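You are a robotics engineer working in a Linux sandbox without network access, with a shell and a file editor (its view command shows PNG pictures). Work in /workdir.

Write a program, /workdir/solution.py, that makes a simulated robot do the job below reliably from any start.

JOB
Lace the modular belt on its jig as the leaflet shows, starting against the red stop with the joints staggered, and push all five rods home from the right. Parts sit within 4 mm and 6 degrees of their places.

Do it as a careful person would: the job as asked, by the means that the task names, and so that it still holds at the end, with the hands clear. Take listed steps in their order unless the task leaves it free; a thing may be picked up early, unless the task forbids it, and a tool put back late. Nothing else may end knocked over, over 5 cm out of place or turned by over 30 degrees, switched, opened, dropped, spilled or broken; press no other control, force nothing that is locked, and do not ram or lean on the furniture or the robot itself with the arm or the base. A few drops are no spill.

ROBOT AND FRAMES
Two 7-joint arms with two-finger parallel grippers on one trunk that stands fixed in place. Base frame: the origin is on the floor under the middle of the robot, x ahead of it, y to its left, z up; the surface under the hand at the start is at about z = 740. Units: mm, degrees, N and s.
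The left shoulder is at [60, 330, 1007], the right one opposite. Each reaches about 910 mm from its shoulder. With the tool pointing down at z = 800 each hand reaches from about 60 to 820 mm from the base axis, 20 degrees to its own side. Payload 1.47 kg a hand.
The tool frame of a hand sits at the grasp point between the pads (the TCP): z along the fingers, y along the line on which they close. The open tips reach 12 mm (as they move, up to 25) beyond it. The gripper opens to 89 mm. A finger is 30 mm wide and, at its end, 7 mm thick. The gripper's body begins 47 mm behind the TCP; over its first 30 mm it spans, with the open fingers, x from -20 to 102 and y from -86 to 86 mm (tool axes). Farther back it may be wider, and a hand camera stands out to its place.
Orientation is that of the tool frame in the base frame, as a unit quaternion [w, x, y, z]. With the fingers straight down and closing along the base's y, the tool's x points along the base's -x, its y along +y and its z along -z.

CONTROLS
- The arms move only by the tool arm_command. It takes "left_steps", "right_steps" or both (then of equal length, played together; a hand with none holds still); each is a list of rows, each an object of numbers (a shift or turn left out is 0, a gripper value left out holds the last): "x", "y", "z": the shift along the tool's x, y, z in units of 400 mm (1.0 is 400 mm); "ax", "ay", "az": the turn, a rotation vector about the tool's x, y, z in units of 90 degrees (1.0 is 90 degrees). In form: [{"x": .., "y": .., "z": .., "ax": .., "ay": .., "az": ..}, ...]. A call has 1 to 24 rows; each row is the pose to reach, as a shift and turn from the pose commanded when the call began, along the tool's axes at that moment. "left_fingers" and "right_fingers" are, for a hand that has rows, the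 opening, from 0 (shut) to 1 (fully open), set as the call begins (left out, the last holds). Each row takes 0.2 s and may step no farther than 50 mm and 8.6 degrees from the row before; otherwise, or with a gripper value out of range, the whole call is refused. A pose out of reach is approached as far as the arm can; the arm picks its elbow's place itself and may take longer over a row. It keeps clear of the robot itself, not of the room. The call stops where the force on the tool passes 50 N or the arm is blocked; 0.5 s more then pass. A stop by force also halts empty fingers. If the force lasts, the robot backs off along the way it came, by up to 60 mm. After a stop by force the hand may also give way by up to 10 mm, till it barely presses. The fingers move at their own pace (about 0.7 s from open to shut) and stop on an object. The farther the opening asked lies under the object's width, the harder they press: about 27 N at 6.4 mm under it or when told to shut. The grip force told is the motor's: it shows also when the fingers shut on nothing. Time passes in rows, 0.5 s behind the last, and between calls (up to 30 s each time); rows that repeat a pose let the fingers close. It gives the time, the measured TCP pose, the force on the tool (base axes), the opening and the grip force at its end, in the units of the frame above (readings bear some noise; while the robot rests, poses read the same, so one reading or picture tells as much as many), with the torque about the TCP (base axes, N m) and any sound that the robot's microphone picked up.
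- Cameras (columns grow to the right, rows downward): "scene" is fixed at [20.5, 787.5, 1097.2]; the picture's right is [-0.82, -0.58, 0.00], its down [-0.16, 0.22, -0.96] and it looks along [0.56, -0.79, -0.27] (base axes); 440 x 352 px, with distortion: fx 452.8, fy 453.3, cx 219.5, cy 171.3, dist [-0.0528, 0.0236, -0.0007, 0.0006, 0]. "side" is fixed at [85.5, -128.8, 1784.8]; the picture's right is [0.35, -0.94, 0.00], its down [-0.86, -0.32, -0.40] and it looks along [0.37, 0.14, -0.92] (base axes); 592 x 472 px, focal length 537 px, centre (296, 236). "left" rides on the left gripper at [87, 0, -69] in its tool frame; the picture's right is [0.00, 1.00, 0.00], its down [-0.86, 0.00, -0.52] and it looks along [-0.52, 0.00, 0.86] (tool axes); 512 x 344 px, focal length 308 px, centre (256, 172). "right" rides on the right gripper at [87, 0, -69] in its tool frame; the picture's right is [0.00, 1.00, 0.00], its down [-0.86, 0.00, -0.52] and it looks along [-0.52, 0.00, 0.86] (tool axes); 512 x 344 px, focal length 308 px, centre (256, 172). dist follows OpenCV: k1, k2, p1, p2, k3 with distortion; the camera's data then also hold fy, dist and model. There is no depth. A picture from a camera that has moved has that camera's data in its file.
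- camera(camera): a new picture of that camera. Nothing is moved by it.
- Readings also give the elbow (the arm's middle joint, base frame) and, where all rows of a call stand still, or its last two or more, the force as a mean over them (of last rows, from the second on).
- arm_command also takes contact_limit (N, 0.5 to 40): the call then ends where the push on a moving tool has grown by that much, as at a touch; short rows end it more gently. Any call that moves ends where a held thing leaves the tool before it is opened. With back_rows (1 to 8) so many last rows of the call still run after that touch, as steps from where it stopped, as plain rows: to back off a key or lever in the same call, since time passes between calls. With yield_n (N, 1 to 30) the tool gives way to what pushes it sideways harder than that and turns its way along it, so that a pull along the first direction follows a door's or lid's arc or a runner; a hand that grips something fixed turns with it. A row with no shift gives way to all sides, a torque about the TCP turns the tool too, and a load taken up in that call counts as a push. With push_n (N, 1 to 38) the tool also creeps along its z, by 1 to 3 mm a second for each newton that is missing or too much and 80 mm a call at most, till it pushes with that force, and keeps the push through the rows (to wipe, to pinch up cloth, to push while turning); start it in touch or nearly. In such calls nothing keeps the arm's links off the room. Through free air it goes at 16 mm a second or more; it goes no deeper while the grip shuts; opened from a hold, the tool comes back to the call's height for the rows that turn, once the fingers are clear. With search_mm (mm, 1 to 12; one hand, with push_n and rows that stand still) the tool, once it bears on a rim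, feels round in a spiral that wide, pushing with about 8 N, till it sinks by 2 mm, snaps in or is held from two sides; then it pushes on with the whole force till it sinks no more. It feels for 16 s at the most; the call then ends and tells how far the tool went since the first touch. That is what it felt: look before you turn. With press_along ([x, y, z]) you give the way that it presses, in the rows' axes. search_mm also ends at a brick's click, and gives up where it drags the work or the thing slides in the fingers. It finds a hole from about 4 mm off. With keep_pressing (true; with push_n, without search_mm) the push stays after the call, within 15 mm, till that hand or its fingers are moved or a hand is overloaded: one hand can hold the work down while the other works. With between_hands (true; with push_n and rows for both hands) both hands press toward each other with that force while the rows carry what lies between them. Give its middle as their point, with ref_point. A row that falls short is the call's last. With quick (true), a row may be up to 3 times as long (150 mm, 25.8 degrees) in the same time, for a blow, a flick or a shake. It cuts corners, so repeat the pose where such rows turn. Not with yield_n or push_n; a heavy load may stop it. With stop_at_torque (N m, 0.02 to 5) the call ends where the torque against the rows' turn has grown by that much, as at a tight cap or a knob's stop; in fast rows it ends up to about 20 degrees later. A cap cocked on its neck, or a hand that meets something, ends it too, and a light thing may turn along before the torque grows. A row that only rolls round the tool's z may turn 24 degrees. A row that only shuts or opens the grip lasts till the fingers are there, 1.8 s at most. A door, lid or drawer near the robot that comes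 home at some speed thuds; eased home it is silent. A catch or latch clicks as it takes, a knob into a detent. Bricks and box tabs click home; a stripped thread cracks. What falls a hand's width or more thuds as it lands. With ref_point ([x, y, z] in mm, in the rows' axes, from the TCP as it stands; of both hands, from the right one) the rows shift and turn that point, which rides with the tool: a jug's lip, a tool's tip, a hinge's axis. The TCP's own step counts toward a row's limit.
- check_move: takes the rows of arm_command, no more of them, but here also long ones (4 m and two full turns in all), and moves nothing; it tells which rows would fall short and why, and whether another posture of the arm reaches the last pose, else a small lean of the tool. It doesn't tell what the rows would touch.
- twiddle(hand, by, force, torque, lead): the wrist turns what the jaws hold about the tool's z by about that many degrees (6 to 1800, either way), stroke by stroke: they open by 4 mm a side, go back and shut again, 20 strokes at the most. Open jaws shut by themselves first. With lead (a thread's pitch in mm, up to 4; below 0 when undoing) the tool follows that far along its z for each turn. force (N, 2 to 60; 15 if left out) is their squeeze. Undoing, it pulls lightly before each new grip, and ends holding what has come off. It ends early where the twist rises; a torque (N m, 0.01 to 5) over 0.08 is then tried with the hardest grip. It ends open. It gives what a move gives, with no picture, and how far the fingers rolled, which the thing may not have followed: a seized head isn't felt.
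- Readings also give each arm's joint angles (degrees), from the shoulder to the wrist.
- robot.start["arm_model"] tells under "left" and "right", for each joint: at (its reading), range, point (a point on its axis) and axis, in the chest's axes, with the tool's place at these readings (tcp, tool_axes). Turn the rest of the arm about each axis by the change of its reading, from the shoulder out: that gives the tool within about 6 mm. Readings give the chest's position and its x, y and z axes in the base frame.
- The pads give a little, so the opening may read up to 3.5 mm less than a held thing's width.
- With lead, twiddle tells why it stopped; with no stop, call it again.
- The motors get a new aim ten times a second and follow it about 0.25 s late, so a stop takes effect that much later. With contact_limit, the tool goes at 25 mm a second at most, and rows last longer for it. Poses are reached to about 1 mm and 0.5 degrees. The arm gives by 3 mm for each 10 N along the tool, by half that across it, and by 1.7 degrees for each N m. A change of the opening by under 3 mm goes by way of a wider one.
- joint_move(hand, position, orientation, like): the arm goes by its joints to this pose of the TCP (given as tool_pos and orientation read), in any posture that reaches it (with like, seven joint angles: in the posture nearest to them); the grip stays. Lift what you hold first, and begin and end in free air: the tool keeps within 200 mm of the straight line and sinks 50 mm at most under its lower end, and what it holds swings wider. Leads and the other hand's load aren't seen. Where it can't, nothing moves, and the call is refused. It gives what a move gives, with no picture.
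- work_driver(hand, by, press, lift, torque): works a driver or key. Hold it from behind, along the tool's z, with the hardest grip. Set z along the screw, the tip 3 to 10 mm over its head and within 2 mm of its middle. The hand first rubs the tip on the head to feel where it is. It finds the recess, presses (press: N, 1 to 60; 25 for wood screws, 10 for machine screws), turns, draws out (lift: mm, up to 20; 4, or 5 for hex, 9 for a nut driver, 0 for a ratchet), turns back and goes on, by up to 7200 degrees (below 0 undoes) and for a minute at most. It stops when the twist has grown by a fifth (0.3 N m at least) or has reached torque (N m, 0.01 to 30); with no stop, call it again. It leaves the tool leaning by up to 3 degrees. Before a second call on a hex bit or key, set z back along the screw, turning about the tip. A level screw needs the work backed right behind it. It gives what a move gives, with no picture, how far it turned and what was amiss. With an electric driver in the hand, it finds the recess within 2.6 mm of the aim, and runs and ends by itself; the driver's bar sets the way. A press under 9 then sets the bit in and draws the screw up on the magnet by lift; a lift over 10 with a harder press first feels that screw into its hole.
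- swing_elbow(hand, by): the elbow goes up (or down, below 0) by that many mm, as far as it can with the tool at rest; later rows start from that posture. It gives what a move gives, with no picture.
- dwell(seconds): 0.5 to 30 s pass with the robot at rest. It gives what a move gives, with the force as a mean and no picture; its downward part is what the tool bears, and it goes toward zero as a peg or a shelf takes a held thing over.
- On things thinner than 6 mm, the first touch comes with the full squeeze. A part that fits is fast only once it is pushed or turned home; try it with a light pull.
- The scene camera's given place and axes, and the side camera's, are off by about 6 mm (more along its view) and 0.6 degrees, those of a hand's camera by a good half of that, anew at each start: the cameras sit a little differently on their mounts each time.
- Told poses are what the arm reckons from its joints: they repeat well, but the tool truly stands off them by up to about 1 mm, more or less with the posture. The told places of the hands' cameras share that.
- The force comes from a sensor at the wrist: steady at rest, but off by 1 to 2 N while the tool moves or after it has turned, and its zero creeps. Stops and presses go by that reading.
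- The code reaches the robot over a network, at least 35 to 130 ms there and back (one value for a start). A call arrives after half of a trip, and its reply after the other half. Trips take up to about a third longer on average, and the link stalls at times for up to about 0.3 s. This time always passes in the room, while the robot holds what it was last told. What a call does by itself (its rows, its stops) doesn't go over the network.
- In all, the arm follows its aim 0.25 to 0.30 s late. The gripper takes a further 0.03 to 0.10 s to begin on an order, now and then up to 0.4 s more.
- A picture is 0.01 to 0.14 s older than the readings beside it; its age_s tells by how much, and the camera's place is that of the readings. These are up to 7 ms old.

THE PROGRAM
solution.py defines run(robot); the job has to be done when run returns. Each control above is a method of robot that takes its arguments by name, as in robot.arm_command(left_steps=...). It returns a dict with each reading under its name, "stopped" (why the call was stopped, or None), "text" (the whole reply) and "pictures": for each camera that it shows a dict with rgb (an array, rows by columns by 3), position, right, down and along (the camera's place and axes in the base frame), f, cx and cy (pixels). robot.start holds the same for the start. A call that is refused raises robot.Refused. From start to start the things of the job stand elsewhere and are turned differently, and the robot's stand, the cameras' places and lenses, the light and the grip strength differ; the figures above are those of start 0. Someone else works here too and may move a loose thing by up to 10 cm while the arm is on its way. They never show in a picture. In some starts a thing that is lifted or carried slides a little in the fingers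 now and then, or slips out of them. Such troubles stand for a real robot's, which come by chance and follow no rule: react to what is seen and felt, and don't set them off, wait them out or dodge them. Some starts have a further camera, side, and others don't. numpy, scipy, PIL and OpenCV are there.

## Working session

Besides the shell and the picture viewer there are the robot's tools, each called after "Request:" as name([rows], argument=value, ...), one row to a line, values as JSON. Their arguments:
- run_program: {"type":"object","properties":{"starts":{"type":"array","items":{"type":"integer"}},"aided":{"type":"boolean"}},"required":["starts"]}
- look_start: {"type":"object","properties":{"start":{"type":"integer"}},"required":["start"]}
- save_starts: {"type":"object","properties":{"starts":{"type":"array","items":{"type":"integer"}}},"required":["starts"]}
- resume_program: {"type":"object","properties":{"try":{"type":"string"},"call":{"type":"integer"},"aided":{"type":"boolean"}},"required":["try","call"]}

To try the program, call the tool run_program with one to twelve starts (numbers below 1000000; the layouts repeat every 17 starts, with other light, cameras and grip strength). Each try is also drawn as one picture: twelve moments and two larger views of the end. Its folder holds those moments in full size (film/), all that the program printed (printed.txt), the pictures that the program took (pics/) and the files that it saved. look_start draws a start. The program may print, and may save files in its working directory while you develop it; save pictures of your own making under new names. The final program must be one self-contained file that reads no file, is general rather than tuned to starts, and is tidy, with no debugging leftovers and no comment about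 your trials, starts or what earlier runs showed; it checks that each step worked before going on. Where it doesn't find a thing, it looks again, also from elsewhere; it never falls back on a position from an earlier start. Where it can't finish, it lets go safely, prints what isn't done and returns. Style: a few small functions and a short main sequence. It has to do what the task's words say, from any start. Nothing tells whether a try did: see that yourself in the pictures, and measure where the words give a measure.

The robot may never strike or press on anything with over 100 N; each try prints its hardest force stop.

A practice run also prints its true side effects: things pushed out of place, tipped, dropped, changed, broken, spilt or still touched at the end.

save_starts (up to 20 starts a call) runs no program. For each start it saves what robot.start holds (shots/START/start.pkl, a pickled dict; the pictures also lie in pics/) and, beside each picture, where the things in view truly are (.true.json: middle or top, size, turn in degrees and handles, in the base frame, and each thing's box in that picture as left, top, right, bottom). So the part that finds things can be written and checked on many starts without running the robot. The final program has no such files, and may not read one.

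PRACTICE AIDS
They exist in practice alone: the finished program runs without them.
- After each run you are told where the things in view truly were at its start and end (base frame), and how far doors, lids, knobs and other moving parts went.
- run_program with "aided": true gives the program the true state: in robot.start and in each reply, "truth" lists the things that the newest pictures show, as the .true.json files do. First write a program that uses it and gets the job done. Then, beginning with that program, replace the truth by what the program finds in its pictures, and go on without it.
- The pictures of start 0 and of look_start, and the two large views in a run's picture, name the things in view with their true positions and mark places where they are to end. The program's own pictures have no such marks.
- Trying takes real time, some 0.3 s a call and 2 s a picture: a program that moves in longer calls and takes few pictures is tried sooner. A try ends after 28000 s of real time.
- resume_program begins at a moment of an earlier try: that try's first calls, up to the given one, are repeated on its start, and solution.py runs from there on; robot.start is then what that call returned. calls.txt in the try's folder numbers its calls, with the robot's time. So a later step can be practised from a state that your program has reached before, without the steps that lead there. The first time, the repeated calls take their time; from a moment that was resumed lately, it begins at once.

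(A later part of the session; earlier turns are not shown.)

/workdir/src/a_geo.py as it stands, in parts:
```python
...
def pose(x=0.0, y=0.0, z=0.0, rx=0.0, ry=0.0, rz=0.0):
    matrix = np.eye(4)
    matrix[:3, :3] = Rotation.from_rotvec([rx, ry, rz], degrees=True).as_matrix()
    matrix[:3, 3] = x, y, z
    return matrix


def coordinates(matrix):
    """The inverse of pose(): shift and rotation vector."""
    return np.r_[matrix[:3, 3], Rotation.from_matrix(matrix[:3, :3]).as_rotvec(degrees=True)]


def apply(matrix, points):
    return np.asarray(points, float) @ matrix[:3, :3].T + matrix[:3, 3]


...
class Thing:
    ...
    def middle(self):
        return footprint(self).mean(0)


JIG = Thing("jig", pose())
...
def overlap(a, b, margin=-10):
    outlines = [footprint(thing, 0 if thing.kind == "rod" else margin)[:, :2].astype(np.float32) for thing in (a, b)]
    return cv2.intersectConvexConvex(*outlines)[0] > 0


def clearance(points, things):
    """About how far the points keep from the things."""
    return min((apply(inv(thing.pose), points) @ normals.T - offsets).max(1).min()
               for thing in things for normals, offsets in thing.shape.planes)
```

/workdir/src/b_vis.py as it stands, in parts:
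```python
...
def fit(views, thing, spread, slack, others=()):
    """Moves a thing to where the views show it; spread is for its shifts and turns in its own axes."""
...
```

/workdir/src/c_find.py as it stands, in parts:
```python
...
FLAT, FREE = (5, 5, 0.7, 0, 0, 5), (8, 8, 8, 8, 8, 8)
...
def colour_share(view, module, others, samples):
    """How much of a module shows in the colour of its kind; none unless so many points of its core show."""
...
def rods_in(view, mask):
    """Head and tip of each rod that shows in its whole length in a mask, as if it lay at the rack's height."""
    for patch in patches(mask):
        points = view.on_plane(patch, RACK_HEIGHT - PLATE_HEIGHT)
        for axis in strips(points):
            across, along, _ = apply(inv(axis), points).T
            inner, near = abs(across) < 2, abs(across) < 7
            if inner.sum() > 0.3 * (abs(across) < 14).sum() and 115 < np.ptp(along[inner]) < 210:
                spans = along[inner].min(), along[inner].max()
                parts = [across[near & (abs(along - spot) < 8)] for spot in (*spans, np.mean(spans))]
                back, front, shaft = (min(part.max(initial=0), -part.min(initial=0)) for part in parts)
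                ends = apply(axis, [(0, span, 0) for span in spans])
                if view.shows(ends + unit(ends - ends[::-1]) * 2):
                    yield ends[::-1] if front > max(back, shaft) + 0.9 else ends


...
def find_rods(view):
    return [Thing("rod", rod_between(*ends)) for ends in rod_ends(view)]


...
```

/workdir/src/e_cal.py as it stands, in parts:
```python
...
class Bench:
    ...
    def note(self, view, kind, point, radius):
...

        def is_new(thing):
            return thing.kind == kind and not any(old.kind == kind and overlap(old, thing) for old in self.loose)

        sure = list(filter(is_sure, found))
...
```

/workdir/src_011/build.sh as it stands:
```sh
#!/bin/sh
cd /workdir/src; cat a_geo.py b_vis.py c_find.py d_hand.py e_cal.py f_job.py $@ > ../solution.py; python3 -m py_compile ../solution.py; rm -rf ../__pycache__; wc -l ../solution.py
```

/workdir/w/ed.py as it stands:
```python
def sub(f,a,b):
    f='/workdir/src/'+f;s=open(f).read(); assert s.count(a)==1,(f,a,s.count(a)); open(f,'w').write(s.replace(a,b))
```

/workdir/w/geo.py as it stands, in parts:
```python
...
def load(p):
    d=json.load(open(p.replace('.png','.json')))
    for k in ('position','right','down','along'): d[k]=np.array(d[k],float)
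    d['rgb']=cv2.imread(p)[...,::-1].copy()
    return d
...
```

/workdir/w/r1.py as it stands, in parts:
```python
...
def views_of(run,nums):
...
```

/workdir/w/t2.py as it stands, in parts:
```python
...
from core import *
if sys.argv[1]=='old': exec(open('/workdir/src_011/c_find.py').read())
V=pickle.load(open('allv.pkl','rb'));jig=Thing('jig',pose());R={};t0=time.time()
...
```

View /workdir/w/m.png

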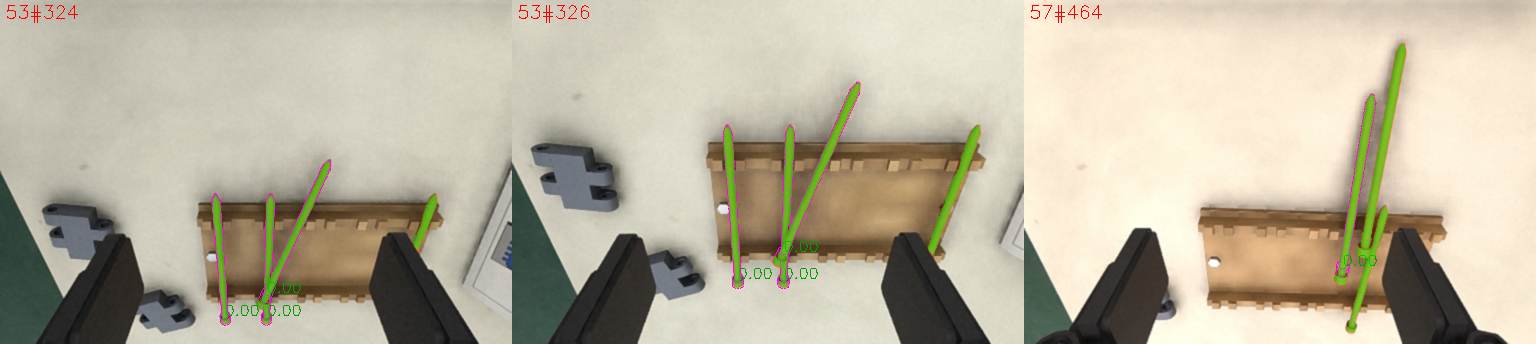

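```bash
cd /workdir/w; python3 - <<'E'
from ed import sub
sub('e_cal.py','''        def is_new(thing):
            return thing.kind == kind and not any(old.kind == kind and overlap(old, thing) for old in self.loose)
''','''        def is_new(thing):
            return thing.kind == kind and not any(coincide(old, thing) for old in self.loose)
''')
sub('a_geo.py','''def clearance(points, things):''','''def coincide(a, b):
    """Whether two sightings may be of one thing."""
    astray = a.kind == "rod" and abs(apply(inv(a.pose), b.points)[:, 0]).max() > 11
    return a.kind == b.kind and overlap(a, b) and not astray


def clearance(points, things):''')
sub('c_find.py','115 < np.ptp(along[inner]) < 210','115 < np.ptp(along[inner]) < 300')
E
cat r2.py | head -30; python3 - <<'E'
from r1 import *
v=views_of('015_start57',[111])[0]
m=Thing('short flight',pose(-211.4,169.18,-2.98,20.06,-120.48,-118.2))
print(fit([v],m,FREE,5),fit([v],m,FREE,3),coordinates(m.pose),colour_share(v,m,[JIG],8))
v=views_of('015_start57',[464])[0];print([coordinates(r.pose).round() for r in find_rods(v)])
n=b=0
for v in pickle.load(open('allv.pkl','rb')):
    v.image=v.image.astype(np.float32)
    for r in find_rods(v):
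        n+=1
        if not any('rod' in t['name'] and norm((t['where']-r.middle)[:2])<15 for t in v.truth) and norm(r.middle[:2]-(-11,-301))>10: print(v.name,coordinates(r.pose).round())
print(n)
E
```

```text
from r1 import *
exec(open('oldrod.py').read())
import sys
from multiprocessing import Pool
def one(d):
    L=open(d+'/trace.txt').read()
    if L.count('CAL')<2: return ''
    nums=[int(n) for n in re.findall(r'#(\d+) approach camera',L)]
    V=views_of(d.split('/')[-1],nums);out=[];same=0;dev=0;T=0
    for v in V:
        t=time.time();A,B=list(old_ends(v)),list(rod_ends(v));T=max(T,time.time()-t)
        for a in A:
            e=min([min(abs(a-b).max(),abs(a[::-1]-b).max()) for b in B],default=99)
            if e<4: same+=1;dev=max(dev,e)
            else: out.append(f'{v.name} lost {a[:,:2].round().ravel()}')
        for b in B:
            if b[0,1]>b[1,1] or abs(b[0,1]+378)>6 and min([min(abs(a-b).max(),abs(a[::-1]-b).max()) for a in A],default=99)>=4: out.append(f'{v.name} new {b[:,:2].round().ravel()}')
    return f'{d[-11:]} same {same} dev {dev:.1f} t {T:.1f} n={len(out)} '+'; '.join(out[:3])
for r in Pool(2).imap(one,sorted(glob.glob('/workdir/runs/00[78]*'))): print(r)
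0.7540884312537857 0.7771706132361871 [-210.29  170.32   -3.16   19.84 -121.3  -116.28] 1.03125
[array([ -57., -261.,  -13.,    0.,    0.,    4.]), array([ -72., -289.,  -13.,    0.,    0.,    2.])]
40#383 [ -32. -337.  -13.    0.    0.  -11.]
44#901 [ -51. -342.  -13.    0.    0.    1.]
44#881 [ -50. -342.  -13.    0.    0.    1.]
44#846 [ -50. -342.  -13.    0.    0.    1.]
48#848 [ -74. -326.  -13.    0.    0.   -4.]
48#900 [ -74. -325.  -13.    0.    0.   -4.]
48#913 [ -74. -326.  -13.    0.    0.   -4.]
82
```

```bash
cd /workdir/src; wc -l *.py; cat build.sh; cat f_job.py
```

```text
  211 a_geo.py
  188 b_vis.py
  229 c_find.py
  113 d_hand.py
   50 dev.py
   42 drop.py
   90 e_cal.py
  428 f_job.py
   22 tuck.py
   28 tumble.py
 1401 total
#!/bin/sh
cd /workdir/src; cat a_geo.py b_vis.py c_find.py d_hand.py e_cal.py f_job.py $@ > ../solution.py; python3 -m py_compile ../solution.py; rm -rf ../__pycache__; wc -l ../solution.py


# ---------------------------------------------------------------- fetching things

MODULE_WIDTH, ROD_WIDTH = 2 * HALF_DEPTH, 2 * ROD_RADIUS
HOVER_HEIGHT = 95.0
TIP_SHIFT = 79  # from the usual grip on a rod to one on its tip
LOOKOUTS = [(-110, 140, 200), (-110, 290, 200), (-150, -25, 130), (10, 110, 160), (-230, 130, 160),
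            (-20, 290, 160), (-230, 290, 160), (-110, 420, 200)]


def grasp(hand, thing, shift=0.0):
    """The tool's pose for lifting a thing: across a rod's shaft, or across a module's knuckles."""
    if thing.kind == "rod":
        tips = thing.pose @ pose(0, 68 + shift, -6)
        floor = 0 if abs(tips[1, 3]) < HALF_LANE else -PLATE_HEIGHT
        return tool_pose(at_height(tips, max(tips[2, 3], floor + 0.3)), -90, ROD_WIDTH)
    turn = 90 * hand.side + 180 * (abs(heading(thing.pose)) > 90)
    return tool_pose(thing.pose @ pose(0, shift, 2), turn, MODULE_WIDTH)


def width_of(thing):
    return ROD_WIDTH if thing.kind == "rod" else MODULE_WIDTH


def hover(hand, thing):
    """Brings the open hand to where its camera shows a thing well, and returns that view."""
    if thing.kind == "rod":
        hand.travel(pose(z=80) @ grasp(hand, thing) @ pose(35, -55), WIDE_OPEN)
    else:
        x, y, _ = thing.middle
        if lies_under_jig(thing) and -PLATE_LENGTH < x < 0:
            y = np.sign(y) * (HALF_LANE + 67)
        above = forward(pose(x, y, HOVER_HEIGHT, rz=heading(thing.pose)))
        hand.travel(tool_pose(above, 90 * hand.side, WIDE_OPEN), WIDE_OPEN)
    return hand.look()


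def approach(bench, kind, near):
    """Brings an open hand over the loose thing of this kind that is nearest to a point; returns both."""
    lookouts = itertools.product(LOOKOUTS, (RIGHT, LEFT) if kind == "rod" else (LEFT, RIGHT))
    for _ in range(4 * len(LOOKOUTS)):
        known = [thing for thing in bench.loose if thing.kind == kind]
        if known:
            thing = min(known, key=lambda thing: norm(thing.middle - near))
            bench.loose.remove(thing)
            _, y, z = thing.middle
            hand = bench.use(RIGHT if kind == "rod" or y < (-HALF_LANE if z > 0 else 0) else LEFT)
            for seen in bench.note(hover(hand, thing), kind, thing.middle, 130):
                if apart(seen.pose, thing.pose) < 20:
                    return hand, seen
        else:
            for (x, y, z), side in itertools.islice(lookouts, 1):
                hand = bench.use(side)
                hand.travel(tool_pose(pose(x, y * side, z), 90 * side, WIDE_OPEN), WIDE_OPEN)
                view = hand.look()
                bench.note(view, kind, view.on_plane(view.centre[None], -PLATE_HEIGHT)[0], 280)
    raise Trouble(f"no {kind} is to be seen")


def attempts(bench, kind, place, near):
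    """Time and again: a hand over a loose thing of this kind, that thing, and how often it was tried just there."""
    spots = []
    for _ in range(14):
        hand, thing = approach(bench, kind, near)
        thing.place = place
        spots.append(thing.middle)
        yield hand, thing, sum(norm(spot - thing.middle) < 10 for spot in spots[:-1])
        near = thing.middle
    raise Trouble(f"the {kind} could not be brought to its place")


def take(hand, tool, width, lead, play):
    """Feels its way to the tool's pose and shuts the fingers; draws back again unless they hold that width."""
    before, opening = hand.pose, hand.opening
    if hand.feel(tool @ pose(z=-lead), tool, step=4, force=4) < play:
        hand.grip(0)
        if hand.holds(width):
            return True
        hand.grip(opening)
    hand.move(hand.pose @ pose(z=-lead), before)
    return False


def surroundings(bench, thing):
    return [other for other in bench.loose + bench.belt if 0 < apart(other.pose, thing.pose) < 170] + [JIG]


def pick(bench, hand, thing, shift):
    """Grips a thing near that far from its middle, where the fingers have room; returns whether it holds."""
    opening, around = width_of(thing) + 10, surroundings(bench, thing)
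    points = finger_shape(opening).points[::2]

    def merit(option):
        return min(clearance(apply(grasp(hand, thing, option), points), around), 4) - 0.05 * abs(option - shift)

    shift = max([*range(-45, 1, 3), TIP_SHIFT] if thing.kind == "rod" else range(-12, 13, 3), key=merit)
    if hand.descend(grasp(hand, thing, shift) @ pose(z=-32), opening):
        views = [hand.view, hand.look()]
        seen = fit_rod(views, thing) if thing.kind == "rod" else fit_module(views, thing, around)
        return seen and take(hand, grasp(hand, thing, shift), width_of(thing), 23, 4)
    return False


def draw_clear(bench, hand, module):
    """Draws a gripped module out from under the jig's overhanging edge."""
    def trouble(shift):
        moved = Thing(module.kind, shift @ module.pose)
        crowded = any(overlap(moved, other, 1) for other in bench.loose if other is not module)
        return overlap(moved, JIG, 2.5), norm(shift[:3, 3]) + 30 * crowded

    if lies_under_jig(module, 2.5):
        shifts = [pose(*spot, 1) for radius in range(3, 110, 3) for spot in arc(0, 0, radius, 0, 330, 12)]
        hand.feel(min(shifts, key=trouble) @ hand.pose)


def let_go(hand):
    """Sets down whatever the fingers hold, where they are."""
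    if hand.loaded:
        hand.feel(at_height(hand.pose, tip_reach(hand.opening) - PLATE_HEIGHT + 1), force=3)
        hand.grip(min(hand.opening + 8, WIDE_OPEN))


def see_in_hand(bench, hand, thing):
    """Finds how a held thing lies in the fingers, should it have slid."""
    view = bench.look_at_jig(hand, thing)
    if fit([view], thing, (1, 1, 0.3, 0.2, 0.2, 0.5), 3, bench.built) < 0.8:
        slid = Thing(thing.kind, thing.pose)
        pivot = inv(thing.pose) @ hand.pose @ pose(z=tip_reach(hand.opening) - 5)
        search(view, slid, [pivot @ pose(x, 0, z, ry=tilt) @ inv(pivot)
                            for x in range(-20, 21, 2) for z in (-3, 0, 3) for tilt in range(-30, 31, 3)])
        if fit([view], slid, (1, 3, 2, 3, 4 * (thing.kind != "rod"), 1), 4, bench.built) > thing.match + 0.1:
            thing.pose, thing.match = slid.pose, slid.match


def seek_fallen(bench, hand, thing, way):
    """Looks for a thing that has left the fingers: along the way they were to take, then around it."""
    spots = [spot for a, b in zip(way, way[1:]) for spot in np.linspace(a, b, 12)]
    spots.sort(key=lambda spot: norm(spot - thing.middle[:2]))
    spots += [np.minimum(spot, (40, np.inf)) for spot in arc(*spots[0], 95, 0, 300, 6)]
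    bench.loose.remove(thing)
    while spots:
        x, y = spots[0]
        guess = Thing(thing.kind, pose(*(x, y, 0) - thing.middle) @ thing.pose)
        for seen in bench.note(hover(hand, guess), thing.kind, guess.middle, 130):
            thing.pose = seen.pose
            return
        spots = [spot for spot in spots if norm(spot - (x, y)) > 50]


def carry(bench, hand, thing, target, height, via=()):
    """Lifts a gripped thing and carries it to the target; returns whether it is still held."""
    hold, width = inv(hand.pose) @ thing.pose, hand.opening
    way = [thing.middle[:2], *via, Thing(thing.kind, target).middle[:2]]
    if thing.kind != "rod":
        draw_clear(bench, hand, thing)
    held = hand.feel(pose(z=10) @ hand.pose, force=10) < 4 and hand.holds(width)
    held = held and hand.move(at_height(hand.pose, max(height, hand.pose[2, 3] + 10)), step=20) and hand.holds(width)
    held = held and hand.travel(target @ inv(hold), height=hand.pose[2, 3], via=via) and hand.holds(width)
    thing.pose = hand.pose @ hold
    if not held:
        hand.grip(0)
        let_go(hand)
        seek_fallen(bench, hand, thing, way)
    return held


# ---------------------------------------------------------------- modules that lie awkwardly

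def lies_well(module):
    """Whether a module is upright, and free enough to be gripped near its middle."""
    upright = abs(module.pose[2, 0]) < 0.2 and module.pose[2, 2] > 0.8
    return upright and not lies_under_jig(module, 9 - half_length(module.kind) / 2)


def ways_to_tip(frame, kind, has_room):
    """Tool poses and widths for gripping a module, each with the attitude from which it then falls upright.

    One that lies on its back takes a leaning hand; where there is no room for that, it is only moved.
    """
    roll = (np.degrees(np.arctan2(-frame[2, 0], frame[2, 2])) + 10) % 360 - 10
    if frame[2, 1] > 0.7:
        for aside in (-10, 0, 10):
            end = frame @ pose(0, half_length(kind) - 14, THICKNESS / 2 + aside, rx=-90)
            yield tool_pose(end, 90, MODULE_WIDTH), MODULE_WIDTH, pose(rx=45)
    elif frame[2, 1] > -0.7 and roll < 190:
        angle = roll - 55 if roll > 100 and has_room else roll
        attitude = pose(rz=90) @ pose(ry=roll) if roll > 100 and not has_room else pose(rz=-90) @ pose(ry=0.64 * angle)
        for y in knuckle_places(kind):
            tips = pose(-PITCH / 2, -y, THICKNESS / 2, ry=-angle) @ pose(10 if angle > 140 else -10, 0, -1.7)
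            yield tool_pose(frame @ tips, 0, KNUCKLE_WIDTH), KNUCKLE_WIDTH, attitude
    if frame[2, 2] > 0.95 and lies_under_jig(Thing(kind, frame)):
        corner = frame @ pose((HALF_BODY - HALF_DEPTH) / 2, half_length(kind) + 7, 2)
        yield tool_pose(corner, 90, HALF_BODY + HALF_DEPTH), HALF_BODY + HALF_DEPTH, pose(rz=90)


def tip_onto_plate(bench, hand, module, choice):
    """Tips a module that is tumbled or hemmed in onto the free end of the plate; choice 0 takes the best grip."""
    stage = np.array([max(module.place[0, 3] - 70, 62 - PLATE_LENGTH) - half_length(module.kind), -35, 0])
    around, first = surroundings(bench, module), hand.view
    hand.move(hand.pose @ pose(10, 50 * hand.side))
    if not fit_module([first, hand.look()], module, around):
        return
    ways = [(frame, *way) for frame in (module.pose, module.pose @ pose(rz=180))
            for way in ways_to_tip(frame, module.kind, norm(module.middle - stage) < 40 and 70 < heading(frame) < 110)]

    def merit(way):
        _, tool, width, _ = way
        room = clearance(apply(tool, finger_shape(width + 6).points[::4]), around)
        return 3 * min(room, 2) + 0.2 * tool[2, 3] - 0.05 * norm(tool[:3, 3] - stage) - 50 * abs(tool[2, 2])

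    module.pose, tool, width, attitude = sorted(ways, key=merit, reverse=True)[choice % len(ways)]
    tipped = Thing(module.kind, attitude)
    target = pose(*stage[:2] - tipped.middle[:2], 30 - tipped.points[:, 2].min()) @ attitude
    if hand.descend(tool @ pose(z=-25), width + 6) and take(hand, tool, width, 12, 3):
        if carry(bench, hand, module, target, 45 + apply(inv(tool), module.points)[:, 2].max()):
            hand.feel(pose(z=-33) @ hand.pose, force=3)
            hand.grip(width + 5)
            hand.move(hand.pose @ pose(z=-45), step=5)
            module.pose = pose(*stage, rz=heading(attitude))


# ---------------------------------------------------------------- laying modules

FIRST_ROW, BELT_SHIFT = 26.3, 0.8
KNUCKLE_OPENING = 17.0


def module_place(row, side):
    y = 3 * KNUCKLE_PITCH - 0.4 - half_length(ROWS[row][side == RIGHT])
    return pose(-FIRST_ROW - PITCH * row, side * y + BELT_SHIFT)


def knuckle_grasp(where):
    """The tool's pose for holding a module by one of its rear knuckles."""
    return tool_pose(where @ pose(-29, -KNUCKLE_PITCH / 4, 5.3), 180, KNUCKLE_WIDTH)


def set_down(bench, hand, module):
    """Carries a module past the belt and sets it on the plate behind its place; returns whether that worked."""
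    (x, y), (start_x, start_y) = module.place[:2, 3], module.pose[:2, 3]
    spot = pose(max(x - MODULE_WIDTH, 12 - PLATE_LENGTH), y - BELT_SHIFT - 2.5 * np.sign(y))
    beside = np.sign(start_y) * (HALF_LANE + 60)
    via = [(start_x, max(start_y, beside, key=abs)), (spot[0, 3], beside)] if start_x > spot[0, 3] + 15 else []
    module.pose = forward(module.pose)
    if not carry(bench, hand, module, pose(z=17) @ spot, 45, via):
        return False
    see_in_hand(bench, hand, module)
    shift = spot @ inv(level(module.pose))
    hand.feel(at_height(shift @ hand.pose, hand.pose[2, 3] - 3), pose(z=-1.5) @ shift @ hand.pose, force=3)
    hand.grip(MODULE_WIDTH + 8)
    hand.move(at_height(hand.pose, CLEAR_HEIGHT))
    module.pose = spot
    return True


def take_by_knuckle(bench, hand, module):
    """Grips the module on the plate by a rear knuckle; returns whether it holds."""
    hand.travel(pose(z=16) @ knuckle_grasp(module.pose), KNUCKLE_OPENING)
    for _ in range(3):
        if not track(bench.look_at_jig(hand, module), module, FLAT, 4, bench.built, 0.62):
            break
        if take(hand, knuckle_grasp(module.pose), KNUCKLE_WIDTH, 11, 2.5):
            return True
    return False


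def offset(module, x):
    """How far the point at x on a module's middle line is ahead of its place, and to the left of it."""
    return apply(inv(module.place) @ module.pose, (x, 0, THICKNESS / 2))[:2] - (x, 0)


def sideways_aims(module, neighbours):
    """The offsets at which a module has most play as its knuckles enter, and at which it is to stay."""
    ahead = [offset(other, -PITCH / 2)[1] for other in neighbours if other.place[0, 3] > module.place[0, 3]]
    beside = [offset(other, 0)[1] for other in neighbours if other.place[0, 3] == module.place[0, 3]]
    entry = (max(ahead) + min(ahead + beside)) / 2 if ahead else sum(beside)
    return entry, beside[0] if beside else 0.7 * entry


def slide_in(bench, hand, module):
    """Slides the held module along the plate into its place; returns whether it got there."""
    neighbours = [other for other in bench.belt[-3:] if other.place[0, 3] - module.place[0, 3] < 1.5 * PITCH and
                  abs(other.place - module.place)[1, 3] < half_length(other.kind) + half_length(module.kind) + 2]
    height, hold = hand.pose[2, 3] + 0.6, inv(knuckle_grasp(pose()))
    # A right module passes a tooth of the jig with its outer side, then its neighbour with its inner one.
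    run_up = [(-31, 1.5), (-26, -2), (-20, -2)] if module.place[1, 3] < 0 else [(-30, 0), (-20, 0)]

    def slide(spots):
        module.pose = hand.pose @ hold
        home = hand.pose[:2, 3] - offset(module, PITCH / 2)
        hand.feel(*[pose(*home + spot, height, rx=180) for spot in spots], step=4)
        module.pose = hand.pose @ hold

    slide(run_up)
    for attempt, dither in enumerate((0, 0, 0, 0.4, -0.4, 0, 0.8, -0.8, 0.3, -0.3, 0, 0)):
        view = bench.look_at_jig(hand, module)
        for thing in (*neighbours, module):
            track(view, thing, (2, 1, 0.5, 0.2, 0.2, 1), 2.5, [*bench.built, module])
        hold = inv(hand.pose) @ module.pose
        (x, y), (entry, stay) = offset(module, 0), sideways_aims(module, neighbours)
        if x > -1.4 - 0.1 * attempt and abs(y - stay) < 0.35 + 0.1 * attempt:
            return True
        if not hand.holds(KNUCKLE_WIDTH):
            break
        way = run_up + [(-17.5, entry + dither), (-11, entry + dither), (-6, stay), (0.3, stay)]
        slide([spot for spot in way if spot[0] > min(x - 6, -7)])
    return False


def seat(bench, hand, module):
    """Moves a module from the plate behind its place into that place; returns whether it got there."""
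    for _ in range(3):
        if not take_by_knuckle(bench, hand, module):
            return False
        seated = slide_in(bench, hand, module)
        hand.grip(KNUCKLE_OPENING - 1)
        hand.move(pose(z=12) @ hand.pose, at_height(hand.pose, CLEAR_HEIGHT), step=20)
        if seated:
            return True
    raise Trouble(f"the {module.kind} does not go into its place")


def lay_module(bench, row, side):
    place = module_place(row, side)
    for hand, module, misses in attempts(bench, ROWS[row][side == RIGHT], place, apply(place, (-MODULE_WIDTH, 0, 0))):
        shift = (0, 0, None, 9, -9, None)[misses % 6]
        if shift is None or not lies_well(module):
            tip_onto_plate(bench, hand, module, misses // 3)
        elif pick(bench, hand, module, shift) and set_down(bench, hand, module) and seat(bench, hand, module):
            bench.loose.remove(module)
            bench.belt.append(module)
            return


# ---------------------------------------------------------------- lacing

def rod_place(bench):
    """Where the rod belongs that joins the last two rows."""
    x = np.mean([apply(bench.belt[index].pose, (way * PITCH / 2, 0, 0))[0] for index, way in ((-1, 1), (-3, -1))])
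    return pose(x, BELT_SHIFT + 0.4 - 3 * KNUCKLE_PITCH, THICKNESS / 2)


def lay_aside(bench, hand, rod):
    """Lays a rod that could only be had by its tip on a free part of the table beside the jig."""
    others = [JIG] + [thing for thing in bench.loose if thing is not rod]
    spots = [pose(x, -HALF_LANE - ROD_LENGTH - 45, 10) for x in range(-20, -250, -10)]
    spot = max(spots, key=lambda spot: min(clearance(Thing("rod", spot).points[::9], others), 30))
    if carry(bench, hand, rod, spot, CLEAR_HEIGHT):
        let_go(hand)


def thread(bench, hand, rod):
    """Leads the held rod a third of its length into the knuckles; returns whether it went in."""
    low = footprint(rod)[:, 1].max() < -HALF_LANE and abs(heading(rod.pose)) < 30
    if not carry(bench, hand, rod, rod.place @ pose(0, -ROD_LENGTH - 8, 15), 45 if low else CLEAR_HEIGHT):
        return False
    see_in_hand(bench, hand, rod)
    hold = inv(hand.pose) @ rod.pose
    depth = -inv(hold)[1, 3] - 30
    for x, z in ((0, 0.6), (0, 2.5), (0, -1.5), (2, 0.6), (-2, 0.6)):
        before, inside = (rod.place @ pose(x, y, z) @ inv(hold) for y in (-ROD_LENGTH - 6, depth))
        if hand.feel(before, inside, force=8) < 8:
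            hand.grip(ROD_WIDTH + 12)
            rod.pose = hand.pose @ hold
            return True
    hand.move(before, pose(y=-25) @ before)
    let_go(hand)
    return False


def push_home(bench, hand, rod):
    """Pushes the rod's head with the shut fingers till it stops; returns whether it is seen to be home."""
    def behind_head(y):
        return tool_pose(rod.place @ pose(0, y - ROD_HEAD - 16, -5), -90, 0)

    out = (rod.pose - rod.place)[1, 3]
    hand.move(behind_head(out - 10))
    hand.grip(0)
    for force in (6, 12, 20):
        hand.feel(behind_head(-4), behind_head(force), force=force)
        if (hand.pose - behind_head(0))[1, 3] > -1.5:
            break
    hand.move(pose(y=-5) @ hand.pose, at_height(pose(y=-5) @ hand.pose, CLEAR_HEIGHT))
    rod.pose = rod.place
    view = bench.look_at_jig(hand, rod)
    for module in bench.belt[-4:]:
        track(view, module, (2, 1, 0.3, 0, 0, 1), 2.5, bench.built)
    return head_is_home(view, rod)


def head_is_home(view, rod):
    head, beyond = view.project(apply(rod.place, [(0, 1 - ROD_HEAD, 5), (0, -2.5 - ROD_HEAD, 5)]))
    across = np.outer(np.arange(-5, 6), (1, 0))
    seen = orange(view.colours(np.array([head + across, beyond + across]))).any(1)
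    return seen[0] and not seen[1]


def lace(bench):
    place = rod_place(bench)
    for hand, rod, misses in attempts(bench, "rod", place, place[:3, 3]):
        if not pick(bench, hand, rod, (0, 0, -24, TIP_SHIFT, -45)[misses % 5]):
            continue
        if apart(hand.pose, rod.pose) > ROD_LENGTH - 20:
            lay_aside(bench, hand, rod)
        elif thread(bench, hand, rod):
            if not push_home(bench, hand, rod):
                raise Trouble("the rod does not go home")
            bench.loose.remove(rod)
            bench.rods.append(rod)
            return


def run(robot):
    bench = Bench(robot)
    try:
        for side in (RIGHT, LEFT):
            calibrate(bench.use(side))
        for row in range(len(ROWS)):
            for side in (LEFT, RIGHT):
                lay_module(bench, row, side)
            if row > 0:
                lace(bench)
    except (Trouble, robot.Refused) as trouble:
        print(f"Not done: {trouble}; {len(bench.belt)} of 12 modules are laid, {len(bench.rods)} of 5 rods are home.")
    for hand in bench.hands.values():
        let_go(hand)
        hand.park()
```

```bash
cd /workdir/src; cat a_geo.py b_vis.py
```

```text
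"""Laces a modular belt on its jig, row by row and rod by rod, in the order of the leaflet.

All things are found by fitting the edges of their known shapes to the hand cameras' pictures.
Poses are 4 x 4 matrices in the jig's frame; lengths are in mm, angles in degrees, forces in N.
"""
import copy
import functools
import itertools

import cv2
import numpy as np
from numpy.linalg import inv, norm
from scipy.fft import fft2, ifft2
from scipy.signal import fftconvolve
from scipy.spatial.transform import Rotation

# The leaflet's rows from the red stop on, each as (left module, right module).
ROWS = [("long belt", "short belt"), ("short flight", "long flight"), ("long belt", "short belt"),
        ("short belt", "long belt"), ("long flight", "short flight"), ("short belt", "long belt")]

TABLE_Z = 740.0
PITCH, KNUCKLE_PITCH, KNUCKLE_WIDTH = 38.0, 24.0, 11.2
THICKNESS, HALF_BODY, HALF_DEPTH, FLIGHT_TOP = 14.0, 11.4, 26.0, 39.0
ROD_LENGTH, ROD_HEAD, ROD_RADIUS, RACK_HEIGHT = 143.0, 7.1, 3.0, 17.0
PLATE_HEIGHT, PLATE_LENGTH, HALF_LANE, TOOTH_DEPTH, FIRST_TOOTH = 30.0, 272.0, 73.3, 8.8, 27.2


# ---------------------------------------------------------------- poses and shapes

def pose(x=0.0, y=0.0, z=0.0, rx=0.0, ry=0.0, rz=0.0):
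    matrix = np.eye(4)
    matrix[:3, :3] = Rotation.from_rotvec([rx, ry, rz], degrees=True).as_matrix()
    matrix[:3, 3] = x, y, z
    return matrix


def coordinates(matrix):
    """The inverse of pose(): shift and rotation vector."""
    return np.r_[matrix[:3, 3], Rotation.from_matrix(matrix[:3, :3]).as_rotvec(degrees=True)]


def apply(matrix, points):
    return np.asarray(points, float) @ matrix[:3, :3].T + matrix[:3, 3]


def heading(matrix):
    """The turn about the vertical, taken from the y axis: 0 where that points to the robot's left."""
    return np.degrees(np.arctan2(-matrix[0, 1], matrix[1, 1]))


def level(matrix):
    return pose(*matrix[:3, 3], rz=heading(matrix))


def forward(matrix):
    """The pose, or the one half a turn from it, whichever heads less than 90 degrees off."""
    return matrix @ pose(rz=180 * (abs(heading(matrix)) > 90))


def at_height(matrix, z):
    return pose(z=z - matrix[2, 3]) @ matrix


def apart(a, b):
    return norm((a - b)[:3, 3])


def unit(vectors):
    return vectors / np.maximum(norm(vectors, axis=-1, keepdims=True), 1e-9)


def prism(outline, ys):
    """A convex solid along y, as its two end faces; the outline is in x and z."""
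    return np.array([[(x, y, z) for x, z in outline] for y in ys], float)


def box(xs, ys, zs):
    return prism([(xs[0], zs[0]), (xs[1], zs[0]), (xs[1], zs[1]), (xs[0], zs[1])], ys)


def arc(x, z, radius, start, end, count):
    return [(x + radius * np.cos(a), z + radius * np.sin(a)) for a in np.radians(np.linspace(start, end, count))]


def cone(ys, radii):
    return np.concatenate([prism(arc(0, 0, r, 0, 345, 24), [y]) for y, r in zip(ys, radii)])


def face_planes(solid):
    """Outward normals and offsets of a solid's sides, then of its two ends."""
    first, second = solid
    normals = unit(np.vstack([np.cross(np.roll(first, -1, 0) - first, second - first), [[0, 1, 0]] * 2]))
    points = np.vstack([first, first[0], second[0]])
    normals *= np.sign(((points - solid.mean((0, 1))) * normals).sum(1))[:, None]
    return normals, (normals * points).sum(1)


class Shape:
    """A union of convex solids, with points along their edges and the faces that meet there."""

    def __init__(self, solids, spacing=1.5):
        self.solids = solids
        self.planes = [face_planes(solid) for solid in solids]
        samples = []
        for (first, second), (normals, _) in zip(solids, self.planes):
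            for i in range(len(first)):
                for a, b, other in ((first[i - 1], first[i], -2), (second[i - 1], second[i], -1),
                                    (first[i], second[i], i)):
                    count = max(1, int(norm(b - a) / spacing))
                    samples += [(a + (b - a) * (k + 0.5) / count, unit(b - a), normals[:-2][i - 1], normals[other])
                                for k in range(count)]
        self.points, self.tangents, self.normals_a, self.normals_b = np.array(samples).transpose(1, 0, 2)


def half_length(kind):
    return (2 if "long" in kind else 1) * KNUCKLE_PITCH - 0.4


def knuckle_places(kind):
    """Where along a module its front knuckles are; the rear ones are at the opposite places."""
    return np.arange(KNUCKLE_WIDTH / 2 - half_length(kind), half_length(kind), KNUCKLE_PITCH)


def module_shape(kind):
    """Origin in the middle of the underside, y along the hinges."""
    half, radius = half_length(kind), THICKNESS / 2
    outline = [(HALF_BODY, 0)] + arc(PITCH / 2, radius, radius, -90, 90, 11) + [(HALF_BODY, THICKNESS)]
    solids = [box((-HALF_BODY, HALF_BODY), (-half, half), (0, THICKNESS))]
    for y in knuckle_places(kind):
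        knuckle = prism(outline, (y - KNUCKLE_WIDTH / 2, y + KNUCKLE_WIDTH / 2))
        solids += [knuckle, knuckle * [-1, -1, 1]]
    if "flight" in kind:
        solids.append(box((-1.9, 1.9), (1 - half, half - 1), (THICKNESS, FLIGHT_TOP - 0.3)))
    return Shape(solids)


def rod_shape():
    """Origin under the head, y toward the tip."""
    return Shape([cone((-ROD_HEAD, 0), (5, 5)), cone((0, ROD_LENGTH - 5), (ROD_RADIUS, ROD_RADIUS)),
                  cone((ROD_LENGTH - 5, ROD_LENGTH), (ROD_RADIUS, 0.9))], 1.0)


def jig_shape():
    """Origin on the plate at the red stop, in the middle of the lane; the rows follow along -x."""
    right, left = -HALF_LANE - TOOTH_DEPTH, HALF_LANE + 12
    teeth = [box((-x - 8, -x + 8), (right, -HALF_LANE), (0, 5.1)) for x in FIRST_TOOTH + PITCH * np.arange(len(ROWS))]
    return Shape([box((-PLATE_LENGTH, 10.3), (right + 0.3, left), (-9.5, 0)),
                  box((0, 10.3), (right, HALF_LANE), (0, 11.8)),
                  box((-PLATE_LENGTH, 10.3), (HALF_LANE, left), (0, 11.9))] + teeth, 2.0)


def tip_reach(opening):
    """How far the finger tips reach beyond the TCP."""
    return np.sqrt(55.0 ** 2 - (opening / 2 - 8.9) ** 2) - 29.4


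def finger_shape(opening):
    """Plates, pads, backs and links of both fingers in the tool's frame."""
    def slab(half, short, ys):
        end = tip_reach(opening) - short
        corners = arc(half - 4, end - 4, 4, 0, 90, 5) + arc(4 - half, end - 4, 4, 90, 180, 5)
        return prism([(half, end - 45)] + corners + [(-half, end - 45)], opening / 2 + np.array(ys))

    solids = [slab(16.1, 0, (2.2, 7)), slab(14.9, 1.2, (0.2, 2.2)), slab(8, 9.2, (7, 14)), slab(16, 38, (0, 26))]
    return Shape(solids + [solid * [1, -1, 1] for solid in solids], 1.0)


SHAPES = {kind: module_shape(kind) for row in ROWS for kind in row}
SHAPES.update(rod=rod_shape(), jig=jig_shape())


class Thing:
    def __init__(self, kind, where, shape=None):
        self.kind, self.pose, self.shape = kind, where, shape or SHAPES[kind]
        self.match = 0.0  # the share of its edges that the pictures confirmed
        self.place = None  # the pose in which it is to end

    @property
    def points(self):
        return apply(self.pose, self.shape.points)

    @property
    def middle(self):
        return footprint(self).mean(0)


JIG = Thing("jig", pose())


def footprint(thing, margin=0.0):
    """The corners of a box around a thing, at its mean height."""
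    low, high = thing.shape.points.min(0) - margin, thing.shape.points.max(0) + margin
    corners = (low[0], low[1]), (high[0], low[1]), (high[0], high[1]), (low[0], high[1])
    return apply(thing.pose, [(x, y, (low[2] + high[2]) / 2) for x, y in corners])


def overlap(a, b, margin=-10):
    outlines = [footprint(thing, 0 if thing.kind == "rod" else margin)[:, :2].astype(np.float32) for thing in (a, b)]
    return cv2.intersectConvexConvex(*outlines)[0] > 0


def coincide(a, b):
    """Whether two sightings may be of one thing."""
    astray = a.kind == "rod" and abs(apply(inv(a.pose), b.points)[:, 0]).max() > 11
    return a.kind == b.kind and overlap(a, b) and not astray


def clearance(points, things):
    """About how far the points keep from the things."""
    return min((apply(inv(thing.pose), points) @ normals.T - offsets).max(1).min()
               for thing in things for normals, offsets in thing.shape.planes)


# ---------------------------------------------------------------- fitting shapes to pictures

CAMERA_MOUNT = pose(87, 0, -68.6, ry=-31.14) @ pose(rz=90)


class View:
    """A picture with the poses of its camera and of the fingers that show in it."""

    def __init__(self, picture, tool, opening, mount):
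        self.fingers = Thing("fingers", tool, finger_shape(opening))
        self.mount = mount
        self.focal, self.centre = picture["f"], np.array([picture["cx"], picture["cy"]]) - 0.5
        self.image = cv2.GaussianBlur(np.asarray(picture["rgb"], np.float32), (0, 0), 0.7)

    @property
    def camera(self):
        return self.fingers.pose @ self.mount

    def white(self):
        """How bright white things show; where they are overexposed, the dark finger pads tell."""
        pads = apply(self.fingers.pose, [solid.mean((0, 1)) for solid in self.fingers.shape.solids[1::4]])
        bright, dark = np.percentile(self.image[..., 1], 80), self.colours(self.project(pads)[None])[..., 1].mean()
        return bright if bright < 250 else np.clip(3.6 * dark, bright, 355)

    def project(self, points):
        local = apply(inv(self.camera), points)
        return self.centre + self.focal * local[..., :2] / np.maximum(local[..., 2:], 1)

    def rays(self, pixels):
        return unit(np.c_[(pixels - self.centre) / self.focal, np.ones(len(pixels))] @ self.camera[:3, :3].T)

    def on_plane(self, pixels, z):
        eye, rays = self.camera[:3, 3], self.rays(pixels)
        return eye + rays * (z - eye[2]) / np.minimum(rays[:, 2:], -0.05)

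    def facing(self, frame):
        """The frame, tipped so that its z axis lies along the line of sight."""
        axis = np.cross((0, 0, 1), -unit(apply(inv(frame), self.camera[:3, 3])))
        return frame @ pose(0, 0, 0, *unit(axis) * np.degrees(np.arcsin(norm(axis))))

    def inside(self, pixels):
        return ((pixels > 4) & (pixels < np.array(self.image.shape[1::-1]) - 5)).all(-1)

    def shows(self, points):
        """Whether all the points are in the picture and not behind the fingers."""
        pixels = self.project(points)
        return self.inside(pixels).all() and self.cast(pixels, [self.fingers])[0].min() > 1e3

    def colours(self, pixels):
        return cv2.remap(self.image, pixels.astype(np.float32), None, cv2.INTER_CUBIC, borderMode=cv2.BORDER_REPLICATE)

    def cast(self, pixels, things):
        """Distance and surface normal of what each pixel's ray meets first."""
        rays, depth, normal = self.rays(pixels), np.full(len(pixels), 1e4), np.zeros((len(pixels), 3))
        for thing in things:
            eye, local = apply(inv(thing.pose), self.camera[:3, 3]), rays @ thing.pose[:3, :3]
            for solid, (normals, offsets) in zip(thing.shape.solids, thing.shape.planes):
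                corners = solid.reshape(-1, 3)
                middle = corners.mean(0)
                aside = norm(middle - eye) ** 2 - (local @ (middle - eye)) ** 2
                near = np.flatnonzero(aside < ((corners - middle) ** 2).sum(1).max())
                slope = local[near] @ normals.T + 1e-12
                steps = (offsets - normals @ eye) / slope
                entries = np.where(slope < 0, steps, -np.inf)
                entry = entries.max(1)
                hit = (entry > 0) & (entry < np.minimum(np.where(slope > 0, steps, np.inf).min(1), depth[near]))
                depth[near[hit]] = entry[hit]
                normal[near[hit]] = normals[entries.argmax(1)[hit]] @ thing.pose[:3, :3].T
        return depth, normal


def visible_edges(view, thing, others=()):
    """Those edge points of a thing that should show, and the direction across each in the picture."""
    shape = thing.shape
    to_eye = apply(inv(thing.pose), view.camera[:3, 3]) - shape.points
    facing_a, facing_b = (unit(to_eye) * shape.normals_a).sum(1), (unit(to_eye) * shape.normals_b).sum(1)
    crease = (np.minimum(facing_a, facing_b) > 0.08) & ((shape.normals_a * shape.normals_b).sum(1) < 0.5)
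    pixels = view.project(apply(thing.pose, shape.points))
    chosen = ((facing_a * facing_b < 0) | crease) & view.inside(pixels)
    points, pixels, distance = shape.points[chosen], pixels[chosen], norm(to_eye[chosen], axis=1)
    along = view.project(apply(thing.pose, points + 0.1 * shape.tangents[chosen])) - pixels
    across = unit(along[:, ::-1] * [1, -1])
    scene = {thing, view.fingers, *others}
    depth, normal = view.cast(np.vstack([pixels, pixels + across, pixels - across]), scene)
    depth, normal = depth.reshape(3, -1), normal.reshape(3, -1, 3)
    smooth = ((normal[1] * normal[2]).sum(1) > 0.9) & (abs(depth[1] - depth[2]) < 4)
    shown = (depth[0] > distance - 0.5) & (depth.min(0) > distance - 8) & ~smooth
    if thing.kind == "fingers":
        shown &= (depth.max(0) > 1e3) & (points[:, 2] > shape.points[:, 2].max() - 25)
    return points[shown], across[shown]


def find_edges(view, pixels, across, reach):
    """The clearest step in colour within reach of each pixel, and how far to trust it."""
    steps = np.arange(-reach - 1, reach + 1.1, 0.5)
    profile = view.colours(pixels[:, None] + across[:, None] * steps[:, None])
    slope = norm(profile[:, 2:] - profile[:, :-2], axis=2)
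    before, here, after, steps = slope[:, :-2], slope[:, 1:-1], slope[:, 2:], steps[2:-2]
    merit = (here > before) * (here >= after) * here * np.exp(-0.5 * (steps / (0.6 * reach)) ** 2)
    best = np.arange(len(pixels)), merit.argmax(1)
    fine = (after - before)[best] / np.maximum((2 * here - before - after)[best], 1e-6)
    found = pixels + across * (steps[best[1]] + 0.25 * np.clip(fine, -1, 1))[:, None]
    return found, np.clip((here[best] - 2.5) / 6, 0, 1) * (merit[best] > 0)


def refine(sights, place, spread, slack, others=()):
    """Finds the values for which place(values) lays the things' edges on those in the views.

    sights are pairs of a view and a thing; spread is how far from zero each value may be expected,
    and slack how many mm the edges may be off. Returns the share of the edges that are confirmed.
    """
    spread = np.array(spread, float)
    values = np.zeros(len(spread))

    def misses(scaled, edges):
        place(scaled * spread)
        return np.concatenate([((view.project(apply(thing.pose, points)) - found) * across).sum(1)
                               for view, thing, points, across, found in edges])

    place(values)
    for narrowing in (1, 0.75, 0.5, 0.3, 0):
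        edges, trust, reaches = [], [], []
        for view, thing in sights:
            points, across = visible_edges(view, thing, others)
            if len(points) >= 20:
                places = apply(thing.pose, points)
                reach = max(2, round(narrowing * slack * view.focal / norm(places - view.camera[:3, 3], axis=1).mean()))
                found, clarity = find_edges(view, view.project(places), across, reach)
                edges.append((view, thing, points, across, found))
                trust, reaches = np.r_[trust, clarity], np.r_[reaches, [reach] * len(points)]
        if not edges:
            return 0.0
        miss = misses(values, edges)
        slopes = np.stack([misses(values + nudge, edges) - miss for nudge in 1e-3 * np.eye(len(values))], 1) * 1e3
        step = np.zeros(len(values))
        for scale in (0.5, 0.35, 0.25, 0.2, 0.2):
            weighted = slopes.T * (0.5 * trust / (1 + ((miss + slopes @ step) / (scale * reaches)) ** 2))
            step = -np.linalg.solve(weighted @ slopes + np.eye(len(values)), weighted @ miss + values)
        values = values + step
        confirmed = (abs(misses(values, edges)) < 0.8) & (trust > 0.2)
    glare = np.concatenate([view.colours(found[None])[0].min(1) > 248 for view, *_, found in edges])
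    return np.average(confirmed, weights=np.where(glare & ~confirmed, 0.2, 1))


def fit(views, thing, spread, slack, others=()):
    """Moves a thing to where the views show it; spread is for its shifts and turns in its own axes."""
    start = thing.pose

    def place(values):
        thing.pose = start @ pose(*values)

    thing.match = refine([(view, thing) for view in views], place, spread, slack, others)
    return thing.match


def track(view, thing, spread, slack, others=(), least=0.55):
    """Like fit(), but leaves the thing where it was unless the view confirms it; returns whether it did."""
    before = thing.pose
    if fit([view], thing, spread, slack, others) < least:
        thing.pose = before
    return thing.match >= least


def search(view, thing, moves, others=()):
    """Moves a thing by that one of the given moves which lays its edges best on the picture's."""
    points, across = visible_edges(view, thing, others)
    if len(points) < 20:
        return
    field, wanted = edge_field(view.image, 1.5), (across @ [1, -1j]) ** 2

    def score(move):
        pixels = view.project(apply(thing.pose @ move, points))
        inside = view.inside(pixels)
        column, row = np.rint(pixels[inside]).astype(int).T
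        return (field[row, column] * wanted[inside]).real.sum()

    thing.pose = thing.pose @ max(moves, key=score)


def edge_field(image, blur):
    """Edge directions as complex numbers of twice their angle, near 1 in size on clear edges."""
    gradient = (cv2.Sobel(image, cv2.CV_32F, 1, 0) + 1j * cv2.Sobel(image, cv2.CV_32F, 0, 1)) / 8
    energy = (abs(gradient) ** 2).sum(2)
    field = (gradient ** 2).sum(2) / (energy + 0.5 * cv2.GaussianBlur(energy, (0, 0), 3) + 30)
    return cv2.GaussianBlur(field.real, (0, 0), blur) + 1j * cv2.GaussianBlur(field.imag, (0, 0), blur)
```

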